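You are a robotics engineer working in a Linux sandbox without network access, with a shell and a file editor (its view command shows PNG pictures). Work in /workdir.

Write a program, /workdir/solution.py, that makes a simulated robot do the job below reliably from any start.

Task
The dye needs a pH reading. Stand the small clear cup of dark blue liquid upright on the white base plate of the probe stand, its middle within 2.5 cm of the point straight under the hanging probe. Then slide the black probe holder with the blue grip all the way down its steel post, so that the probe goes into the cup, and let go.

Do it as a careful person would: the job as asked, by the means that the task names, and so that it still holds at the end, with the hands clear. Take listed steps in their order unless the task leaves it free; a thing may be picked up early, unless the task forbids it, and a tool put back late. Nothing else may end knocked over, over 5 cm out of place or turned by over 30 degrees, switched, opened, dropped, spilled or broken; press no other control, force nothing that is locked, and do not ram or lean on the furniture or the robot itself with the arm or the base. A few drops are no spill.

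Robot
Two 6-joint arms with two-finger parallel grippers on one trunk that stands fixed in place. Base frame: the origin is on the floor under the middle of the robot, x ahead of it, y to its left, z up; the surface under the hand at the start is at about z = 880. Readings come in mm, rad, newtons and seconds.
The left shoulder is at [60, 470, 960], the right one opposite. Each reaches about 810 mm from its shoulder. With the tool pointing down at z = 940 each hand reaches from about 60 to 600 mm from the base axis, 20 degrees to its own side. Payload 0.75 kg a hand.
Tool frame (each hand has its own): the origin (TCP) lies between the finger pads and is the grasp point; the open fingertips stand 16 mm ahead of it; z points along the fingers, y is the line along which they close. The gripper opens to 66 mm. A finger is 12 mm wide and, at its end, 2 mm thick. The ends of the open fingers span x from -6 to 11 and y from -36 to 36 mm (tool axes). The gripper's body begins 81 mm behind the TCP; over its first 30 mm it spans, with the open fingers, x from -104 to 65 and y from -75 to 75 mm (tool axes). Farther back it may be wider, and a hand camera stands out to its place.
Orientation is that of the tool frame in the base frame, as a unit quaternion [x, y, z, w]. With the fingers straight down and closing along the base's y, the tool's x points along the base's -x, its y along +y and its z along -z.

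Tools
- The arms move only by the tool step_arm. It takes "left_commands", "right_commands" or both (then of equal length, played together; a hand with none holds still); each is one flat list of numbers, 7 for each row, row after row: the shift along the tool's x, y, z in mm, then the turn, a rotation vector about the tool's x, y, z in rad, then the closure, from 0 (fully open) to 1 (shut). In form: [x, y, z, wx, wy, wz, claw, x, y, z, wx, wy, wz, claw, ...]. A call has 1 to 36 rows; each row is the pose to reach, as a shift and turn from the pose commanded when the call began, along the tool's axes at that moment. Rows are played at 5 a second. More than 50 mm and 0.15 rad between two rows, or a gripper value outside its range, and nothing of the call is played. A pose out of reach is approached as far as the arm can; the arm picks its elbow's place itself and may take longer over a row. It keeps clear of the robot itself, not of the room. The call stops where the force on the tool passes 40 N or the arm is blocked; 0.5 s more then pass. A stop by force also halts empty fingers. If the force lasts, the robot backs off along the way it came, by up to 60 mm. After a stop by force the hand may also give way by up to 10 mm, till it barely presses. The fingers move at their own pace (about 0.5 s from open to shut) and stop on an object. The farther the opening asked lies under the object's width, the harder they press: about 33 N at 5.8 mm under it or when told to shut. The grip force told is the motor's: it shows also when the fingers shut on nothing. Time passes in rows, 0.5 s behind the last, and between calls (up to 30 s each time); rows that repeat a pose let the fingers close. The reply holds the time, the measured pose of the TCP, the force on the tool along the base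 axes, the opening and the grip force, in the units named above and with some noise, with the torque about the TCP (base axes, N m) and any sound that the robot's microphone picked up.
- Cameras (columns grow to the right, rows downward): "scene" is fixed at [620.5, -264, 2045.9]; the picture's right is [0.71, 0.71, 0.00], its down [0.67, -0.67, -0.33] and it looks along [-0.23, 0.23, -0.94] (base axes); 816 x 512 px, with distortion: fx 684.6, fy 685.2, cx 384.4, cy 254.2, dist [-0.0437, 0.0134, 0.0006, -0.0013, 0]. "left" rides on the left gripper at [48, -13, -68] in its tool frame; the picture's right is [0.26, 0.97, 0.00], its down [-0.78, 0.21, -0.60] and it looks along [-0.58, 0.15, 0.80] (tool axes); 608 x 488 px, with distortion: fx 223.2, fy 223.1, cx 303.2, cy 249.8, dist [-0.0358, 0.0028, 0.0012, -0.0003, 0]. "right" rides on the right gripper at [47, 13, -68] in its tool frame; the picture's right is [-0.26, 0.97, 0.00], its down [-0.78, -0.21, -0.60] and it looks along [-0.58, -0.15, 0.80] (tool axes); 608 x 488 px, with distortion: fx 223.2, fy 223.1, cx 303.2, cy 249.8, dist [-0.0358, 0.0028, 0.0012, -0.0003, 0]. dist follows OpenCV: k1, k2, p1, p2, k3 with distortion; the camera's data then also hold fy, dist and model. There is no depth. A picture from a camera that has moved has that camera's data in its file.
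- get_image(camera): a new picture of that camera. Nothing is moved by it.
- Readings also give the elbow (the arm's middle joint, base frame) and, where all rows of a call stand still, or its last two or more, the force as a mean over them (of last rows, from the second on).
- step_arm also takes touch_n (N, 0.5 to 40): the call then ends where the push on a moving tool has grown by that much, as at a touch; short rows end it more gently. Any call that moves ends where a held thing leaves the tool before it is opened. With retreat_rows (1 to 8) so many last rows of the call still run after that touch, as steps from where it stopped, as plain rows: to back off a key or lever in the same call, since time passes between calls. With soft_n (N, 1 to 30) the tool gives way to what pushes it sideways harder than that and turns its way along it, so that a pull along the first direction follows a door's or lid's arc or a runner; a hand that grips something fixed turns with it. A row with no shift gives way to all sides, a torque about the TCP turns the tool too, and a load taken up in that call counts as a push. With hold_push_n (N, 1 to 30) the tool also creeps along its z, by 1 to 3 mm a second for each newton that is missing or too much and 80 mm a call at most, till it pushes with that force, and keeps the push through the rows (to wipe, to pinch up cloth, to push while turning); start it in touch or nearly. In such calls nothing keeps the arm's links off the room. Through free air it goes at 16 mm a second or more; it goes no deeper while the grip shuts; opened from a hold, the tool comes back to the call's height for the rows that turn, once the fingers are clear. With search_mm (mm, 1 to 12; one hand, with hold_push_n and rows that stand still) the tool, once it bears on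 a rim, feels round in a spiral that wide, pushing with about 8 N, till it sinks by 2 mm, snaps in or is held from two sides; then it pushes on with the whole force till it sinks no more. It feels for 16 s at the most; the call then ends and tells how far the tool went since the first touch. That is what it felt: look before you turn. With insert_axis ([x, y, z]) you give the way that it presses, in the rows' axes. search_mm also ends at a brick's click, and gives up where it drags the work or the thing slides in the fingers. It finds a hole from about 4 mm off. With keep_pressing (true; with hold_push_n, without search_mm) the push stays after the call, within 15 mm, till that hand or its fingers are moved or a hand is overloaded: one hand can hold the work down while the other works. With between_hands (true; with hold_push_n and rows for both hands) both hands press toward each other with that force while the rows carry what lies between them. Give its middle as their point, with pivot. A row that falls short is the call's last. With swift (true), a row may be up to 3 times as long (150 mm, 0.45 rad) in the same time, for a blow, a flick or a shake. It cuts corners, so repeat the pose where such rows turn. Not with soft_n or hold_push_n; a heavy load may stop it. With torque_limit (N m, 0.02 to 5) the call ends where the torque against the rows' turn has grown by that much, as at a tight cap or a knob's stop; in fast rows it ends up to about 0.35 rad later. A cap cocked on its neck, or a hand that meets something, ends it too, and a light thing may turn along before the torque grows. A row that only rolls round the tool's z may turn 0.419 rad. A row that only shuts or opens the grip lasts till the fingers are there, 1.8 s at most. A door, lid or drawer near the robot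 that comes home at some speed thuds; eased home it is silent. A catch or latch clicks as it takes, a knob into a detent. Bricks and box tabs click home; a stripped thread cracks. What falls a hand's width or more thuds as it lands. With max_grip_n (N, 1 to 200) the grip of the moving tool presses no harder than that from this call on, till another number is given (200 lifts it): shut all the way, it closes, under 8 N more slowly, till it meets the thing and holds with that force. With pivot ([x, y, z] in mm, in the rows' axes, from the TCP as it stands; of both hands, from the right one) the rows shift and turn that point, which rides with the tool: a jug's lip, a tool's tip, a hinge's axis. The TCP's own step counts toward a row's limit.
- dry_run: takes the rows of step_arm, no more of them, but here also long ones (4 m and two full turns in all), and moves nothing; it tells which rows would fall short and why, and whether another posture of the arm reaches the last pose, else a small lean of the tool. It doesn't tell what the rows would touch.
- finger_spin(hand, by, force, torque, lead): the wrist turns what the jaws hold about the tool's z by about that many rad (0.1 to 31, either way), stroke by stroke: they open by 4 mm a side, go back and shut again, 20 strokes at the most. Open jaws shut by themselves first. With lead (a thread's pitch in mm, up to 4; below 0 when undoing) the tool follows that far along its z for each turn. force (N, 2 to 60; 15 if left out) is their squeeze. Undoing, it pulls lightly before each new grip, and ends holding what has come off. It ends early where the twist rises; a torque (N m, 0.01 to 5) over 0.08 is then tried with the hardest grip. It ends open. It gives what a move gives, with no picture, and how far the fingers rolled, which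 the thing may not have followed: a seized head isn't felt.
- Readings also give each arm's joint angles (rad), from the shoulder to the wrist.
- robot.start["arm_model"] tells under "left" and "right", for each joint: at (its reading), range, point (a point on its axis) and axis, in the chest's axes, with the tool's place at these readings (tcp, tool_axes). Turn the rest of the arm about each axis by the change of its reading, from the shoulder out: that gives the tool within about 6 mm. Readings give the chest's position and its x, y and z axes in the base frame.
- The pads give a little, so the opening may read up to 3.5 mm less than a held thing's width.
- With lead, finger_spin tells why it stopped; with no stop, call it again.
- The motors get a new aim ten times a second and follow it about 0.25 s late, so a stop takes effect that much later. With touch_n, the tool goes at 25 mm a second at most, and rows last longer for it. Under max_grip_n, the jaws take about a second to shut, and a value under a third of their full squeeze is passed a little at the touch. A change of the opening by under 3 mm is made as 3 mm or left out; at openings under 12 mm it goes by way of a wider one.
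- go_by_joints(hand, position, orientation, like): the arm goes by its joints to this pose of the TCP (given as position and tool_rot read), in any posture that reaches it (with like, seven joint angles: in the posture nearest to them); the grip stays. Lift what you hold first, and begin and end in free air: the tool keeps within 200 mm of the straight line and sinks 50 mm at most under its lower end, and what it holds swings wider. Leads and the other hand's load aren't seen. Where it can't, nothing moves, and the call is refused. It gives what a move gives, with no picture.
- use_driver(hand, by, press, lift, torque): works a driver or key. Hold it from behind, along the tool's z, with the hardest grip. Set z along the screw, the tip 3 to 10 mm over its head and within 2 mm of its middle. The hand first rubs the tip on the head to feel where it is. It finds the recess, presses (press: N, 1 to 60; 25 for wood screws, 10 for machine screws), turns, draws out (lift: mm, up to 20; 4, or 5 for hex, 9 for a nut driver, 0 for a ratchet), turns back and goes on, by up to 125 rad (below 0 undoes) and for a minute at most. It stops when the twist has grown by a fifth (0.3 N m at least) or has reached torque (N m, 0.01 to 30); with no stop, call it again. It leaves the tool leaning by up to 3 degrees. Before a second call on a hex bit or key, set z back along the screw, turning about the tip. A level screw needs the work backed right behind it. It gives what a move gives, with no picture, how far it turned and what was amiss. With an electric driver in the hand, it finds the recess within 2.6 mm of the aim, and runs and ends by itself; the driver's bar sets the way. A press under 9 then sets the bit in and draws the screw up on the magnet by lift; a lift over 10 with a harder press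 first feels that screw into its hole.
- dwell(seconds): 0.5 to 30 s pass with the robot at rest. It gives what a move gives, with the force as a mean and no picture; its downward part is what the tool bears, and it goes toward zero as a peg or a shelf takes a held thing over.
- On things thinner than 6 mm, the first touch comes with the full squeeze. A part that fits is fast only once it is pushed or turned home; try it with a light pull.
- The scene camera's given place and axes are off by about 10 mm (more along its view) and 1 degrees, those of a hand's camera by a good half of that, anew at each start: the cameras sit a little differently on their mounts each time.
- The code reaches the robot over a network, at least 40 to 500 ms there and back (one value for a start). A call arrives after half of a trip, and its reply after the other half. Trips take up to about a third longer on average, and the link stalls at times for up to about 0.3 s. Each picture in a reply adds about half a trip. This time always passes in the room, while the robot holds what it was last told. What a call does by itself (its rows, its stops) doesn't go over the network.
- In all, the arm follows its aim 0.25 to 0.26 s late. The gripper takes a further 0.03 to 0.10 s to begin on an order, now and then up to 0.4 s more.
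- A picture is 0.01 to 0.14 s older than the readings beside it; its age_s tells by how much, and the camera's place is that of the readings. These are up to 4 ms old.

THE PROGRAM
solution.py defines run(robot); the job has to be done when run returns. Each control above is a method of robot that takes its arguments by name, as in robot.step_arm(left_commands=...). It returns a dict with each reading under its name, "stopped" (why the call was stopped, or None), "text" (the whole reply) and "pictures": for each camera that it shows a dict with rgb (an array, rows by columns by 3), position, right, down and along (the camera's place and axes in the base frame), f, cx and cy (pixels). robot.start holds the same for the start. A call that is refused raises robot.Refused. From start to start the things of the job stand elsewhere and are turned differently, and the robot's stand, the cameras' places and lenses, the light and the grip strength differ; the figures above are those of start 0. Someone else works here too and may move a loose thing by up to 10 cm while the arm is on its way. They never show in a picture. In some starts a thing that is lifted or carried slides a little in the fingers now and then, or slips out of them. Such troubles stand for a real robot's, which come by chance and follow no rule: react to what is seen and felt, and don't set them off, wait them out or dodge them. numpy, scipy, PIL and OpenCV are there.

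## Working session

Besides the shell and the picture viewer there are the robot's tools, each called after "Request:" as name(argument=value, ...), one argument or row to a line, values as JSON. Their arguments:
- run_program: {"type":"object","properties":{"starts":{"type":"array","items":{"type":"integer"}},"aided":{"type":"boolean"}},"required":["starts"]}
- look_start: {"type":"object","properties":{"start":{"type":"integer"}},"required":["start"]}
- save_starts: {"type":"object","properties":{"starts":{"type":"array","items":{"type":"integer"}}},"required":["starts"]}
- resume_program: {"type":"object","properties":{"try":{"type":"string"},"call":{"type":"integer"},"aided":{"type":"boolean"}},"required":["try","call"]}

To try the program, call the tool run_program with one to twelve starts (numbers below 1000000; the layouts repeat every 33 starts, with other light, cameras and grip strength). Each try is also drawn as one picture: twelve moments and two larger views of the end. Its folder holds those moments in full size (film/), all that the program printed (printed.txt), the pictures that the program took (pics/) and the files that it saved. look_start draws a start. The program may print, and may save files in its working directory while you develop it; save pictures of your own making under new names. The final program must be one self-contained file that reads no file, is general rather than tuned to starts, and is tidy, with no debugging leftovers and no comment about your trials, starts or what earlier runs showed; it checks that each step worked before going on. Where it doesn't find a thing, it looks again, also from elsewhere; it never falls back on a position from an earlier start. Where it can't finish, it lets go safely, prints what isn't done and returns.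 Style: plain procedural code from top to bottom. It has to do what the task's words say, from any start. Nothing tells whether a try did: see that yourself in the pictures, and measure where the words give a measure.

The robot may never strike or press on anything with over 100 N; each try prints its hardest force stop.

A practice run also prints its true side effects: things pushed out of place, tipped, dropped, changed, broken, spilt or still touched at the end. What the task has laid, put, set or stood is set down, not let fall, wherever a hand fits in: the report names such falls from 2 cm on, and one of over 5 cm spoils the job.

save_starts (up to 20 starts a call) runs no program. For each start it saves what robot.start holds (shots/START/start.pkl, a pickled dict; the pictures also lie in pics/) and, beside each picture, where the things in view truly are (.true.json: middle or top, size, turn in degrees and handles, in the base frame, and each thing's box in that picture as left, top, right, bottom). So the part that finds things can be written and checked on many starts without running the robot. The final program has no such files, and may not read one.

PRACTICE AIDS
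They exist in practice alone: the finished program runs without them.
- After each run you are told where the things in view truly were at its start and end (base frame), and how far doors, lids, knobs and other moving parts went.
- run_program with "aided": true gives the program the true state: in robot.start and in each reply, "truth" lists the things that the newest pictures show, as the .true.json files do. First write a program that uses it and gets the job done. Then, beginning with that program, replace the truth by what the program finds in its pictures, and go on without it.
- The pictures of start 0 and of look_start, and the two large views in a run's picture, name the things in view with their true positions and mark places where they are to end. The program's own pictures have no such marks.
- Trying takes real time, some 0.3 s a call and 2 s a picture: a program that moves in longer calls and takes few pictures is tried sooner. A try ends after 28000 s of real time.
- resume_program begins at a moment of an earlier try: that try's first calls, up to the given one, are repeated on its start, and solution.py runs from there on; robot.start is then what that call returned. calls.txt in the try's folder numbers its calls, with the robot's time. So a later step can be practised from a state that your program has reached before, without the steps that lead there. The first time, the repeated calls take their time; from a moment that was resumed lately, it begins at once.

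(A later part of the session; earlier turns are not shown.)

```bash
cd /workdir && sed -n '/take_cup/,/lower_probe/p' runs/018_start22/spy.txt | sed -E 's/ +/ /g' | cut -c1-190 | tail -62
```

```text
take_cup
 glide t 17.9 l [ 436. 91.6 1087.5] err [ 0.2 2.2 -0. ] 0.2 F [ 11. -14. 4.] w 66.0 
 TRUE cup [531.0, -19.0, 923.0] tilt 0 [880.0, 965.0]
 locate cup [522.3 -20.9 959.2] d [-27.4 -3.1 -4.9] turn [0. 0. 0.] skew [ 1. 0.3 -1.7] score 0.81 seen 1.00 match 0.81 #5
 glide t 21.3 l [ 450.4 50.4 1039.8] err [1.7 2.1 0. ] 0.3 F [-10. 13. -2.] w 66.0 
 TRUE cup [531.0, -19.0, 923.0] tilt 0 [880.0, 965.0]
 locate cup [522.7 -26.2 962.6] d [ 0.4 -5.3 3.4] turn [ 0. 0. -0.] skew [-0. 0.1 -1.8] score 0.81 seen 1.00 match 0.81 #6
 glide t 24.0 l [ 473.8 2.6 1004.8] err [-0.7 1.4 -1.7] 0.3 F [-11. 17. -3.] w 66.0 
 TRUE cup [531.0, -19.0, 923.0] tilt 0 [880.0, 965.0]
 locate cup [524. -26.2 963.1] d [ 1.3 -0. 0.5] turn [-0. 0. -0.] skew [-0.1 0. -1.5] score 0.80 seen 1.00 match 0.80 #7
 fingers (32,) 31.9 0.1 [ 474.7 1.5 1005.5] 
 glide t 28.5 l [ 501.2 -52.6 1001.2] err [-0.7 -1.6 0. ] 0.2 F [-15. 22. -4.] w 31.9 
 TRUE cup [531.0, -19.0, 923.0] tilt 0 [880.0, 965.0]
 locate cup [525. -25.5 963.5] d [1. 0.8 0.4] turn [-0. 0. -0.] skew [-0.3 0.1 -0.9] score 0.34 seen 0.47 match 0.74 #8
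 glide t 31.3 l [505.1 -49.1 989.1] err [ 2.2 1.1 -0.4] 0.6 F [ 1. -4. 7.] w 31.9 
 glide t 32.7 l [504. -48.5 976.2] err [ 1.1 1.7 -0.3] 0.2 F [ 3. -4. 7.] w 31.9 
 glide t 33.8 l [501.6 -52.7 967.4] err [-1.3 -2.5 -1.1] 0.4 F [ 4. -4. 6.] w 31.9 
 glide t 34.8 l [505.2 -47.2 960.6] err [ 2.3 3. -3.9] 0.2 F [ 5. -6. 6.] w 31.9 
 fingers (0, 2) 8.7 3.3 [506.7 -45.7 959.8] 
 fingers (0, 10) 8.7 9.0 [506.8 -45.7 959.8] 
 fingers (0, 200) 8.1 22.6 [506.5 -46.1 959.7] 
 glide t 42.3 l [504.9 -47.2 970.9] err [-1.1 -1.2 1.2] 0.5 F [ -0. 0. -12.] w 8.1 
 TRUE cup [527.0, -15.0, 936.0] tilt 1 [892.0, 979.0]
 locate cup [522.6 -22.8 976.1] d [-0.9 4.2 0.4] turn [0.7 0.9 0. ] skew [-0.3 0.1 -0.8] score 0.49 seen 0.72 match 0.68 #9
 locate cup [522.7 -22.5 976.2] d [-0.8 4.5 0.5] turn [0.5 1. 0. ] skew [-0.3 0.1 -0.8] score 0.49 seen 0.72 match 0.68 #10
 held tilt 1.1 depth 21.0 moved 5.0
 glide t 45.8 l [490.8 8.2 968.7] err [-1.2 -1.7 -0.9] 0.6 F [ 14. -18. -5.] w 7.8 
 glide t 47.7 l [499.5 67.3 969.2] err [ 0.8 1.8 -0.4] 0.4 F [ 13. -16. -5.] w 7.4 
 glide t 49.1 l [500.1 66.8 985.6] err [1.4 1.3 0.7] 0.3 F [ 0. 2. -11.] w 6.8 
 TRUE cup [505.0, 106.0, 943.0] tilt 1 [899.0, 987.0]
 locate cup [503.9 97.4 989.6] d [ 2.3 0.6 -1.5] turn [-1.7 -1.6 0. ] skew [-0.3 -0. -0.9] score 0.60 seen 0.78 match 0.76 #11
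 locate cup [503.9 97.6 989.6] d [ 2.3 0.9 -1.5] turn [-1.9 -1.7 0. ] skew [-0.3 -0. -0.9] score 0.61 seen 0.78 match 0.77 #12
 held tilt 2.3 depth 20.7 moved 5.2
 glide t 52.6 l [523.6 79.8 986. ] err [-0.6 -0.7 -1.2] 0.4 F [-14. 16. -3.] w 6.8 
 TRUE cup [529.0, 119.0, 942.0] tilt 2 [898.0, 986.0]
 locate cup [527.9 110.7 988.7] d [-0.1 0.1 -0.2] turn [-1.7 -1.8 0. ] skew [-0.3 -0. -0.9] score 0.60 seen 0.78 match 0.77 #13
 locate cup [528. 110.7 988.8] d [ 0. 0.2 -0.2] turn [-1.8 -1.6 0. ] skew [-0.3 -0. -0.9] score 0.60 seen 0.78 match 0.77 #14
 held tilt 2.5 depth 20.3 moved 0.4
 glide t 57.7 l [605.6 131.8 987.6] err [ 0.2 -1.1 0.2] 0.3 F [-17. 14. -3.] w 5.9 
 TRUE cup [616.0, 171.0, 945.0] tilt 5 [899.0, 991.0]
 locate cup [612.4 162.8 988.9] d [ 2.7 -0. -1.5] turn [-1.9 -3.6 0. ] skew [-0.3 -0. -0.9] score 0.48 seen 0.83 match 0.58 #15
 locate cup [612.6 162.8 988.9] d [ 2.9 0.1 -1.5] turn [-1.9 -3.5 0. ] skew [-0.3 -0. -0.9] score 0.48 seen 0.83 match 0.57 #16
 held tilt 4.0 depth 19.0 moved 5.5
set_down
 glide t 60.6 l [598.1 131.6 987.6] err [-1.2 -1.7 -1.3] 0.2 F [ 20. -17. -3.] w 5.9 
 glide t 61.7 l [599.6 136.5 983.2] err [ 0.3 3.2 -0.7] 0.2 F [ 4. -4. 5.] w 5.9 
 glide t 62.9 l [598.2 132.1 980.3] err [-1.1 -1.2 1.4] 0.3 F [-4. 3. 4.] w 5.9 P 
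 glide t 64.0 l [599.7 132.8 980.5] err [ 0.4 -0.5 4.6] 0.7 F [ 3. -4. 7.] w 5.9 P 
 fingers (0,) 6.5 3.9 [599.8 132.8 980.3] 
back_off
 fingers (28,) 28.5 0.1 [599.7 132.4 980.2] 
 glide t 69.2 l [ 600.8 133.4 1012.4] err [1. 0.6 6.1] 0.6 F [ -1. 1. -10.] w 28.5 
 glide t 71.0 l [ 512.3 147.6 1074. ] err [-1.3 -1.4 -0.6] 0.3 F [ 14. -13. 2.] w 28.5 
 fingers (66.0,) 66.0 0.1 [ 511.5 147.9 1073.4] 
inspect_plate
 glide t 73.6 l [ 480.4 139.4 1058.5] err [-0.1 0.3 -0.2] 0.1 F [ 11. -14. 1.] w 66.0 
 TRUE cup [607.0, 181.0, 935.0] tilt 0 [892.0, 977.0]
 locate stand [619. 164. 896.4] d [3.5 0.3 2.7] turn [ 0. 0. -0.2] skew [ 0.6 0.8 -1.7] drop -0.2 score 0.81 seen 0.92 match 0.87 #17
 locate cup [606.8 174.9 982. ] d [-12.2 11. 0.6] turn [0. 0. 0.] skew [ 0.6 0.8 -1.7] score 0.81 seen 1.00 match 0.81 #18
lower_probe
```

```bash
cd /workdir && ls runs/018_start22/film runs/018_start22/pics | head -50; sed -n 1,200p runs/018_start22/calls.txt | sed -n '55,85p' | cut -c1-160
```

```text
runs/018_start22/film:
00_0s.png
01_9s.png
02_21s.png
03_27s.png
04_39s.png
05_49s.png
06_63s.png
07_75s.png
08_87s.png
09_93s.png
10_104s.png
11_112s.png

runs/018_start22/pics:
000_left.json
000_left.png
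000_right.json
000_right.png
000_scene.json
000_scene.png
001_scene.json
001_scene.png
002_scene.json
002_scene.png
006_left.json
006_left.png
009_left.json
009_left.png
013_left.json
013_left.png
016_left.json
016_left.png
021_left.json
021_left.png
033_left.json
033_left.png
040_left.json
040_left.png
043_left.json
043_left.png
047_left.json
047_left.png
062_left.json
062_left.png
067_left.json
067_left.png
070_left.json
070_left.png
090_left.json
55 81.5 s get_image
56 83.7 s step_arm
57 84.8 s dwell
58 85.0 s get_image
59 87.0 s step_arm
60 90.1 s step_arm
61 91.3 s step_arm
62 93.4 s step_arm
63 95.7 s step_arm
64 97.7 s step_arm
65 98.8 s step_arm
66 99.8 s step_arm
67 100.9 s step_arm
68 102.1 s step_arm
69 103.0 s step_arm
70 104.5 s step_arm
71 106.9 s step_arm
72 108.3 s step_arm
73 109.5 s dwell
74 109.6 s get_image
75 111.5 s step_arm
```

View /workdir/runs/018_start22/film.png

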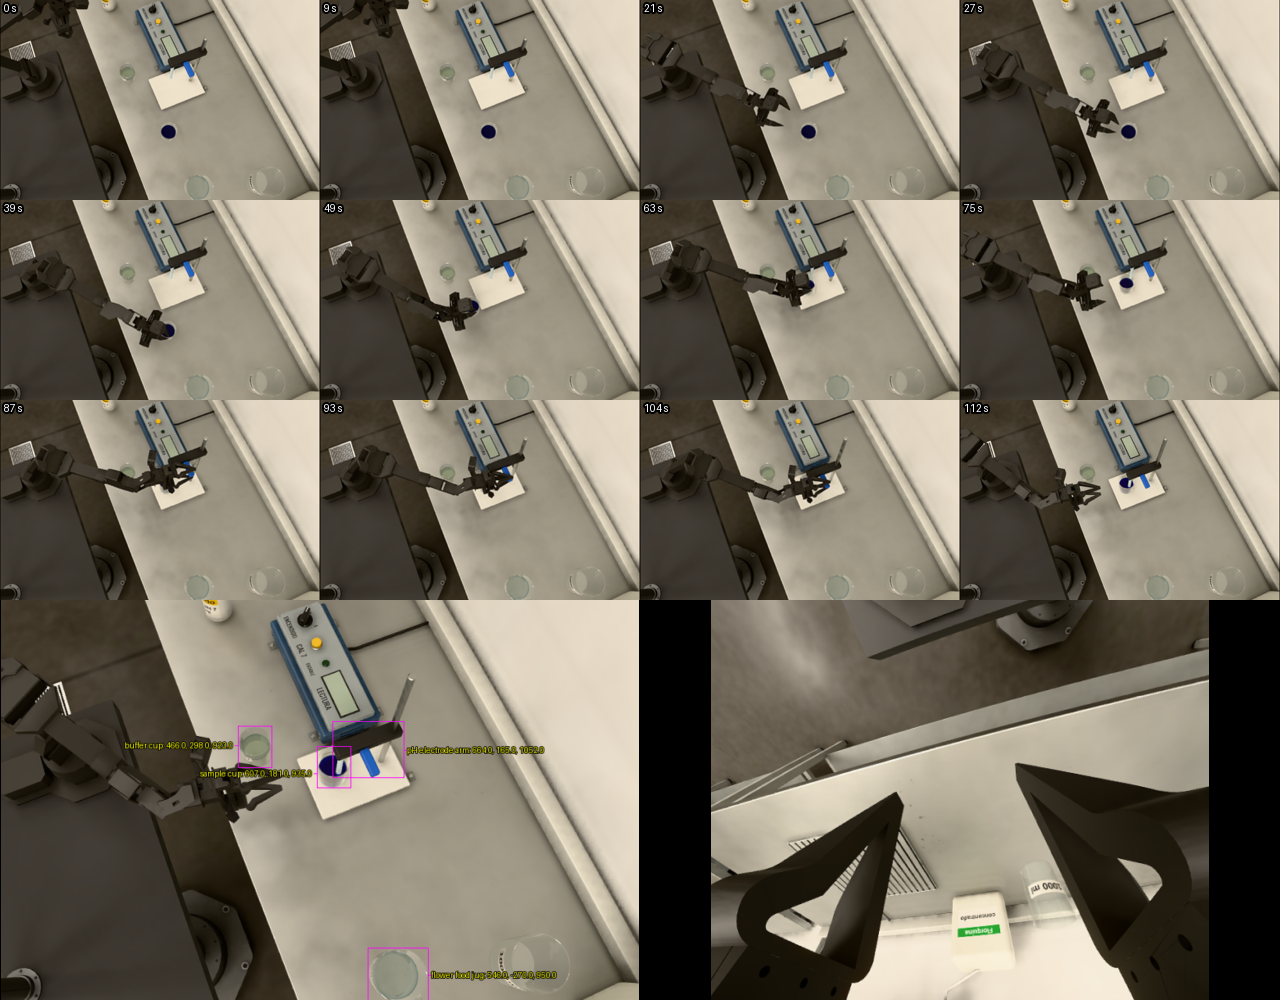

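```bash
cd /workdir && cat dev/main.py dev/spy.py > solution.py && cp dev/main.py dev/main_v3.py
```

```text
(no output)
```

Request:
run_program(
  starts=[34,36,39,40,41,42,44,45,46,47,48,49],
)

```text
start 34: the program ran to its end; ended at 106 s after 75 calls; force stops 0; side effects: none; picture: runs/019_start34/film.png
truly, at the start (base frame, mm): sample cup middle [408.0, 133.0, 923.0], turned -83.0 degrees; pH meter stand top [566.0, 170.0, 892.0], turned -90.0 degrees; pH electrode arm middle [614.0, 165.0, 1174.0], slid to 0.0 (shut 0.0, open 122.0); buffer cup middle [416.0, 413.0, 923.0], turned -90.0 degrees; buffer bottle cap middle [466.0, 710.0, 1043.0], turned -90.0 degrees; flower food jug middle [496.0, -270.0, 950.0], turned -90.0 degrees; buffer bottle middle [466.0, 710.0, 964.0], turned -90.0 degrees; pH meter calibrate button middle [642.0, 479.0, 959.0], slid to -0.0 (shut 0.0, open 4.0); pH meter power switch middle [642.0, 551.0, 963.0], turned to 0.0 degrees (shut 0.0, open 90.0)
truly, at the end (base frame, mm): sample cup middle [562.0, 170.0, 935.0], turned -71.0 degrees; pH electrode arm middle [614.0, 165.0, 1052.0], slid to 122.0 (shut 0.0, open 122.0); flower food jug middle [496.0, -270.0, 950.0], turned -90.0 degrees; buffer cup middle [416.0, 413.0, 923.0], turned -90.0 degrees
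truly, parts that move: pH electrode arm slides from 0 (shut) to 122 (open) mm: 0 at the start, 0 to 122 on the way, 122 at the end; pH meter calibrate button slides from 0 (shut) to 4 (open) mm: -0 at the start, -0 to -0 on the way, -0 at the end; pH meter power switch turns from 0 (shut) to 90 (open) degrees: 0 at the start, 0 to 0 on the way, 0 at the end
Done: the cup stands under the probe and the holder is all the way down.

start 36: the program ran to its end; ended at 102 s after 76 calls; force stops 0; side effects: none; picture: runs/019_start36/film.png
truly, at the start (base frame, mm): sample cup middle [513.0, -34.0, 923.0], turned 71.0 degrees; pH meter stand top [566.0, 120.0, 892.0], turned -90.0 degrees; pH electrode arm middle [614.0, 115.0, 1174.0], slid to 0.0 (shut 0.0, open 122.0); buffer bottle cap middle [466.0, 660.0, 1043.0], turned -90.0 degrees; buffer bottle middle [466.0, 660.0, 964.0], turned -90.0 degrees; flower food jug middle [496.0, -320.0, 950.0], turned -90.0 degrees; buffer cup middle [504.0, 320.0, 923.0], turned -90.0 degrees; pH meter power switch middle [642.0, 501.0, 963.0], turned to 0.0 degrees (shut 0.0, open 90.0); pH meter calibrate button middle [642.0, 429.0, 959.0], slid to -0.0 (shut 0.0, open 4.0)
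truly, at the end (base frame, mm): sample cup middle [565.0, 120.0, 935.0], turned 106.0 degrees; pH meter stand top [566.0, 120.0, 892.0], turned -90.0 degrees; pH electrode arm middle [614.0, 115.0, 1052.0], slid to 122.0 (shut 0.0, open 122.0); flower food jug middle [496.0, -320.0, 950.0], turned -90.0 degrees; buffer cup middle [504.0, 320.0, 923.0], turned -90.0 degrees
truly, parts that move: pH electrode arm slides from 0 (shut) to 122 (open) mm: 0 at the start, 0 to 122 on the way, 122 at the end; pH meter power switch turns from 0 (shut) to 90 (open) degrees: 0 at the start, 0 to 0 on the way, 0 at the end; pH meter calibrate button slides from 0 (shut) to 4 (open) mm: -0 at the start, -0 to -0 on the way, -0 at the end
Done: the cup stands under the probe and the holder is all the way down.

start 39: the program ran to its end; ended at 119 s after 75 calls; force stops 0; side effects: none; picture: runs/019_start39/film.png
truly, at the start (base frame, mm): sample cup middle [425.0, -5.0, 923.0], turned 53.0 degrees; pH meter stand top [616.0, 220.0, 892.0], turned -90.0 degrees; pH electrode arm middle [664.0, 215.0, 1174.0], slid to 0.0 (shut 0.0, open 122.0); buffer cup middle [466.0, 298.0, 923.0], turned -90.0 degrees; buffer bottle cap middle [516.0, 760.0, 1043.0], turned -90.0 degrees; flower food jug middle [546.0, -220.0, 950.0], turned -90.0 degrees; buffer bottle middle [516.0, 760.0, 964.0], turned -90.0 degrees; pH meter calibrate button middle [692.0, 529.0, 959.0], slid to -0.0 (shut 0.0, open 4.0)
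truly, at the end (base frame, mm): sample cup middle [614.0, 215.0, 935.0], turned 84.0 degrees; pH meter stand top [616.0, 220.0, 892.0], turned -90.0 degrees; pH electrode arm middle [664.0, 215.0, 1052.0], slid to 122.0 (shut 0.0, open 122.0); buffer cup middle [466.0, 298.0, 923.0], turned -90.0 degrees; flower food jug middle [546.0, -220.0, 950.0], turned -90.0 degrees
truly, parts that move: pH electrode arm slides from 0 (shut) to 122 (open) mm: 0 at the start, 0 to 122 on the way, 122 at the end; pH meter calibrate button slides from 0 (shut) to 4 (open) mm: -0 at the start, -0 to -0 on the way, -0 at the end; pH meter power switch turns from 0 (shut) to 90 (open) degrees: 0 at the start, 0 to 0 on the way, 0 at the end
Done: the cup stands under the probe and the holder is all the way down.

start 40: the program ran to its end; ended at 107 s after 77 calls; force stops 0; side effects: none; picture: runs/019_start40/film.png
truly, at the start (base frame, mm): sample cup middle [399.0, -68.0, 923.0], turned -158.0 degrees; pH meter stand top [566.0, 170.0, 892.0], turned -90.0 degrees; pH electrode arm middle [614.0, 165.0, 1174.0], slid to 0.0 (shut 0.0, open 122.0); buffer bottle cap middle [466.0, 710.0, 1043.0], turned -90.0 degrees; flower food jug middle [496.0, -270.0, 950.0], turned -90.0 degrees; buffer bottle middle [466.0, 710.0, 964.0], turned -90.0 degrees; buffer cup middle [416.0, 216.0, 923.0], turned -90.0 degrees; pH meter calibrate button middle [642.0, 479.0, 959.0], slid to -0.0 (shut 0.0, open 4.0); pH meter power switch middle [642.0, 551.0, 963.0], turned to 0.0 degrees (shut 0.0, open 90.0)
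truly, at the end (base frame, mm): sample cup middle [570.0, 170.0, 935.0], turned -122.0 degrees; pH meter stand top [566.0, 170.0, 892.0], turned -90.0 degrees; pH electrode arm middle [614.0, 165.0, 1052.0], slid to 122.0 (shut 0.0, open 122.0); buffer cup middle [416.0, 216.0, 923.0], turned -90.0 degrees; flower food jug middle [496.0, -270.0, 950.0], turned -90.0 degrees
truly, parts that move: pH electrode arm slides from 0 (shut) to 122 (open) mm: 0 at the start, 0 to 122 on the way, 122 at the end; pH meter calibrate button slides from 0 (shut) to 4 (open) mm: -0 at the start, -0 to -0 on the way, -0 at the end; pH meter power switch turns from 0 (shut) to 90 (open) degrees: 0 at the start, 0 to 0 on the way, 0 at the end
Done: the cup stands under the probe and the holder is all the way down.

start 41: the program ran to its end; ended at 120 s after 75 calls; force stops 0; side effects: none; picture: runs/019_start41/film.png
truly, at the start (base frame, mm): sample cup middle [489.0, 5.0, 923.0], turned -17.0 degrees; pH meter stand top [566.0, 170.0, 892.0], turned -90.0 degrees; pH electrode arm middle [614.0, 165.0, 1174.0], slid to 0.0 (shut 0.0, open 122.0); buffer bottle cap middle [466.0, 710.0, 1043.0], turned -90.0 degrees; buffer cup middle [416.0, 299.0, 923.0], turned -90.0 degrees; flower food jug middle [496.0, -270.0, 950.0], turned -90.0 degrees; buffer bottle middle [466.0, 710.0, 964.0], turned -90.0 degrees; pH meter calibrate button middle [642.0, 479.0, 959.0], slid to -0.0 (shut 0.0, open 4.0); pH meter power switch middle [642.0, 551.0, 963.0], turned to 0.0 degrees (shut 0.0, open 90.0)
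truly, at the end (base frame, mm): sample cup middle [567.0, 166.0, 935.0], turned 7.0 degrees; pH meter stand top [566.0, 170.0, 892.0], turned -90.0 degrees; pH electrode arm middle [614.0, 165.0, 1052.0], slid to 122.0 (shut 0.0, open 122.0); buffer cup middle [416.0, 299.0, 923.0], turned -90.0 degrees; flower food jug middle [496.0, -270.0, 950.0], turned -90.0 degrees
truly, parts that move: pH electrode arm slides from 0 (shut) to 122 (open) mm: 0 at the start, 0 to 122 on the way, 122 at the end; pH meter calibrate button slides from 0 (shut) to 4 (open) mm: -0 at the start, -0 to -0 on the way, -0 at the end; pH meter power switch turns from 0 (shut) to 90 (open) degrees: 0 at the start, 0 to 0 on the way, 0 at the end
Done: the cup stands under the probe and the holder is all the way down.

start 42: the program ran to its end; ended at 126 s after 77 calls; force stops 0; side effects: none; picture: runs/019_start42/film.png
truly, at the start (base frame, mm): sample cup middle [515.0, 45.0, 923.0], turned 93.0 degrees; pH meter stand top [566.0, 220.0, 892.0], turned -90.0 degrees; pH electrode arm middle [614.0, 215.0, 1174.0], slid to 0.0 (shut 0.0, open 122.0); buffer cup middle [532.0, 420.0, 923.0], turned -90.0 degrees; buffer bottle cap middle [466.0, 760.0, 1043.0], turned -90.0 degrees; flower food jug middle [496.0, -220.0, 950.0], turned -90.0 degrees; buffer bottle middle [466.0, 760.0, 964.0], turned -90.0 degrees; pH meter calibrate button middle [642.0, 529.0, 959.0], slid to -0.0 (shut 0.0, open 4.0); pH meter power switch middle [642.0, 601.0, 963.0], turned to 0.0 degrees (shut 0.0, open 90.0)
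truly, at the end (base frame, mm): sample cup middle [566.0, 219.0, 935.0], turned 113.0 degrees; pH meter stand top [566.0, 220.0, 892.0], turned -90.0 degrees; pH electrode arm middle [614.0, 215.0, 1052.0], slid to 122.0 (shut 0.0, open 122.0); buffer cup middle [532.0, 420.0, 923.0], turned -90.0 degrees; flower food jug middle [496.0, -220.0, 950.0], turned -90.0 degrees
truly, parts that move: pH electrode arm slides from 0 (shut) to 122 (open) mm: 0 at the start, 0 to 122 on the way, 122 at the end; pH meter calibrate button slides from 0 (shut) to 4 (open) mm: -0 at the start, -0 to -0 on the way, -0 at the end; pH meter power switch turns from 0 (shut) to 90 (open) degrees: 0 at the start, 0 to 0 on the way, 0 at the end
Done: the cup stands under the probe and the holder is all the way down.

start 44: the program ran to its end; ended at 109 s after 78 calls; force stops 0; side effects: none; picture: runs/019_start44/film.png
truly, at the start (base frame, mm): sample cup middle [533.0, -70.0, 923.0], turned 51.0 degrees; pH meter stand top [566.0, 220.0, 892.0], turned -90.0 degrees; pH electrode arm middle [614.0, 215.0, 1174.0], slid to 0.0 (shut 0.0, open 122.0); buffer cup middle [508.0, 420.0, 923.0], turned -90.0 degrees; buffer bottle cap middle [466.0, 760.0, 1043.0], turned -90.0 degrees; flower food jug middle [496.0, -220.0, 950.0], turned -90.0 degrees; buffer bottle middle [466.0, 760.0, 964.0], turned -90.0 degrees; pH meter calibrate button middle [642.0, 529.0, 959.0], slid to -0.0 (shut 0.0, open 4.0); pH meter power switch middle [642.0, 601.0, 963.0], turned to 0.0 degrees (shut 0.0, open 90.0)
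truly, at the end (base frame, mm): sample cup middle [567.0, 219.0, 935.0], turned 93.0 degrees; pH meter stand top [566.0, 220.0, 892.0], turned -90.0 degrees; pH electrode arm middle [614.0, 215.0, 1052.0], slid to 122.0 (shut 0.0, open 122.0); buffer cup middle [508.0, 420.0, 923.0], turned -90.0 degrees; flower food jug middle [496.0, -220.0, 950.0], turned -90.0 degrees
truly, parts that move: pH electrode arm slides from 0 (shut) to 122 (open) mm: 0 at the start, 0 to 122 on the way, 122 at the end; pH meter calibrate button slides from 0 (shut) to 4 (open) mm: -0 at the start, -0 to -0 on the way, -0 at the end; pH meter power switch turns from 0 (shut) to 90 (open) degrees: 0 at the start, 0 to 0 on the way, 0 at the end
Done: the cup stands under the probe and the holder is all the way down.

start 45: the program ran to its end; ended at 208 s after 116 calls; force stops 0; side effects: none; picture: runs/019_start45/film.png
truly, at the start (base frame, mm): sample cup middle [516.0, -3.0, 923.0], turned -51.0 degrees; pH meter stand top [566.0, 220.0, 892.0], turned -90.0 degrees; pH electrode arm middle [614.0, 215.0, 1174.0], slid to 0.0 (shut 0.0, open 122.0); buffer cup middle [462.0, 420.0, 923.0], turned -90.0 degrees; buffer bottle cap middle [466.0, 760.0, 1043.0], turned -90.0 degrees; flower food jug middle [496.0, -220.0, 950.0], turned -90.0 degrees; buffer bottle middle [466.0, 760.0, 964.0], turned -90.0 degrees; pH meter calibrate button middle [642.0, 529.0, 959.0], slid to -0.0 (shut 0.0, open 4.0); pH meter power switch middle [642.0, 601.0, 963.0], turned to 0.0 degrees (shut 0.0, open 90.0)
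truly, at the end (base frame, mm): sample cup middle [568.0, 222.0, 935.0], turned -15.0 degrees; pH meter stand top [566.0, 220.0, 892.0], turned -90.0 degrees; pH electrode arm middle [614.0, 215.0, 1052.0], slid to 122.0 (shut 0.0, open 122.0); buffer cup middle [462.0, 420.0, 923.0], turned -90.0 degrees; flower food jug middle [496.0, -220.0, 950.0], turned -90.0 degrees
truly, parts that move: pH electrode arm slides from 0 (shut) to 122 (open) mm: 0 at the start, 0 to 122 on the way, 122 at the end; pH meter calibrate button slides from 0 (shut) to 4 (open) mm: -0 at the start, -0 to -0 on the way, -0 at the end; pH meter power switch turns from 0 (shut) to 90 (open) degrees: 0 at the start, 0 to 0 on the way, 0 at the end
Trouble: the cup has slid in the fingers.
Done: the cup stands under the probe and the holder is all the way down.

start 46: the program ran to its end; ended at 102 s after 76 calls; force stops 0; side effects: none; picture: runs/019_start46/film.png
truly, at the start (base frame, mm): sample cup middle [458.0, -30.0, 923.0], turned 79.0 degrees; pH meter stand top [566.0, 120.0, 892.0], turned -90.0 degrees; pH electrode arm middle [614.0, 115.0, 1174.0], slid to 0.0 (shut 0.0, open 122.0); buffer bottle cap middle [466.0, 660.0, 1043.0], turned -90.0 degrees; buffer cup middle [333.0, 320.0, 923.0], turned -90.0 degrees; buffer bottle middle [466.0, 660.0, 964.0], turned -90.0 degrees; flower food jug middle [496.0, -320.0, 950.0], turned -90.0 degrees; pH meter power switch middle [642.0, 501.0, 963.0], turned to 0.0 degrees (shut 0.0, open 90.0); pH meter calibrate button middle [642.0, 429.0, 959.0], slid to -0.0 (shut 0.0, open 4.0)
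truly, at the end (base frame, mm): sample cup middle [566.0, 123.0, 935.0], turned 109.0 degrees; pH meter stand top [566.0, 120.0, 892.0], turned -90.0 degrees; pH electrode arm middle [614.0, 115.0, 1052.0], slid to 122.0 (shut 0.0, open 122.0); flower food jug middle [496.0, -320.0, 950.0], turned -90.0 degrees; buffer cup middle [333.0, 320.0, 923.0], turned -90.0 degrees
truly, parts that move: pH electrode arm slides from 0 (shut) to 122 (open) mm: 0 at the start, 0 to 122 on the way, 122 at the end; pH meter power switch turns from 0 (shut) to 90 (open) degrees: 0 at the start, 0 to 0 on the way, 0 at the end; pH meter calibrate button slides from 0 (shut) to 4 (open) mm: -0 at the start, -0 to -0 on the way, -0 at the end
Done: the cup stands under the probe and the holder is all the way down.

start 47: the program ran to its end; ended at 142 s after 80 calls; force stops 0; side effects: none; picture: runs/019_start47/film.png
truly, at the start (base frame, mm): sample cup middle [444.0, -82.0, 923.0], turned -100.0 degrees; pH meter stand top [566.0, 220.0, 892.0], turned -90.0 degrees; pH electrode arm middle [614.0, 215.0, 1174.0], slid to 0.0 (shut 0.0, open 122.0); buffer cup middle [416.0, 354.0, 923.0], turned -90.0 degrees; buffer bottle cap middle [466.0, 760.0, 1043.0], turned -90.0 degrees; flower food jug middle [496.0, -220.0, 950.0], turned -90.0 degrees; buffer bottle middle [466.0, 760.0, 964.0], turned -90.0 degrees; pH meter calibrate button middle [642.0, 529.0, 959.0], slid to -0.0 (shut 0.0, open 4.0); pH meter power switch middle [642.0, 601.0, 963.0], turned to 0.0 degrees (shut 0.0, open 90.0)
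truly, at the end (base frame, mm): sample cup middle [571.0, 222.0, 935.0], turned -66.0 degrees; pH electrode arm middle [614.0, 215.0, 1052.0], slid to 122.0 (shut 0.0, open 122.0); buffer cup middle [416.0, 354.0, 923.0], turned -90.0 degrees; flower food jug middle [496.0, -220.0, 950.0], turned -90.0 degrees
truly, parts that move: pH electrode arm slides from 0 (shut) to 122 (open) mm: 0 at the start, 0 to 122 on the way, 122 at the end; pH meter calibrate button slides from 0 (shut) to 4 (open) mm: -0 at the start, -0 to -0 on the way, -0 at the end; pH meter power switch turns from 0 (shut) to 90 (open) degrees: 0 at the start, 0 to 0 on the way, 0 at the end
Done: the cup stands under the probe and the holder is all the way down.

start 48: the program ran to its end; ended at 108 s after 75 calls; force stops 0; side effects: none; picture: runs/019_start48/film.png
truly, at the start (base frame, mm): sample cup middle [399.0, 73.0, 923.0], turned 11.0 degrees; pH meter stand top [616.0, 220.0, 892.0], turned -90.0 degrees; pH electrode arm middle [664.0, 215.0, 1174.0], slid to 0.0 (shut 0.0, open 122.0); buffer cup middle [413.0, 420.0, 923.0], turned -90.0 degrees; buffer bottle cap middle [516.0, 760.0, 1043.0], turned -90.0 degrees; flower food jug middle [546.0, -220.0, 950.0], turned -90.0 degrees; buffer bottle middle [516.0, 760.0, 964.0], turned -90.0 degrees; pH meter calibrate button middle [692.0, 529.0, 959.0], slid to -0.0 (shut 0.0, open 4.0)
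truly, at the end (base frame, mm): sample cup middle [618.0, 219.0, 935.0], turned 38.0 degrees; pH meter stand top [616.0, 220.0, 892.0], turned -90.0 degrees; pH electrode arm middle [664.0, 215.0, 1052.0], slid to 122.0 (shut 0.0, open 122.0); buffer cup middle [413.0, 420.0, 923.0], turned -90.0 degrees; flower food jug middle [546.0, -220.0, 950.0], turned -90.0 degrees
truly, parts that move: pH electrode arm slides from 0 (shut) to 122 (open) mm: 0 at the start, 0 to 122 on the way, 122 at the end; pH meter calibrate button slides from 0 (shut) to 4 (open) mm: -0 at the start, -0 to -0 on the way, -0 at the end; pH meter power switch turns from 0 (shut) to 90 (open) degrees: 0 at the start, 0 to 0 on the way, 0 at the end
Done: the cup stands under the probe and the holder is all the way down.

start 49: the program ran to its end; ended at 242 s after 164 calls; force stops 0; side effects: none; picture: runs/019_start49/film.png
truly, at the start (base frame, mm): sample cup middle [398.0, -62.0, 923.0], turned -4.0 degrees; pH meter stand top [566.0, 120.0, 892.0], turned -90.0 degrees; pH electrode arm middle [614.0, 115.0, 1174.0], slid to 0.0 (shut 0.0, open 122.0); flower food jug middle [496.0, -320.0, 950.0], turned -90.0 degrees; buffer bottle middle [466.0, 660.0, 964.0], turned -90.0 degrees; buffer cup middle [416.0, 275.0, 923.0], turned -90.0 degrees; pH meter power switch middle [642.0, 501.0, 963.0], turned to 0.0 degrees (shut 0.0, open 90.0); pH meter calibrate button middle [642.0, 429.0, 959.0], slid to -0.0 (shut 0.0, open 4.0)
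truly, at the end (base frame, mm): sample cup middle [568.0, 119.0, 935.0], turned 60.0 degrees; pH meter stand top [566.0, 120.0, 892.0], turned -90.0 degrees; pH electrode arm middle [614.0, 115.0, 1052.0], slid to 122.0 (shut 0.0, open 122.0); buffer cup middle [416.0, 275.0, 923.0], turned -90.0 degrees; flower food jug middle [496.0, -320.0, 950.0], turned -90.0 degrees
truly, parts that move: pH electrode arm slides from 0 (shut) to 122 (open) mm: 0 at the start, 0 to 122 on the way, 122 at the end; pH meter power switch turns from 0 (shut) to 90 (open) degrees: 0 at the start, 0 to 0 on the way, 0 at the end; pH meter calibrate button slides from 0 (shut) to 4 (open) mm: -0 at the start, -0 to -0 on the way, -0 at the end
Trouble: the cup has slid in the fingers.
Trouble: the cup has slid in the fingers.
Done: the cup stands under the probe and the holder is all the way down.
```

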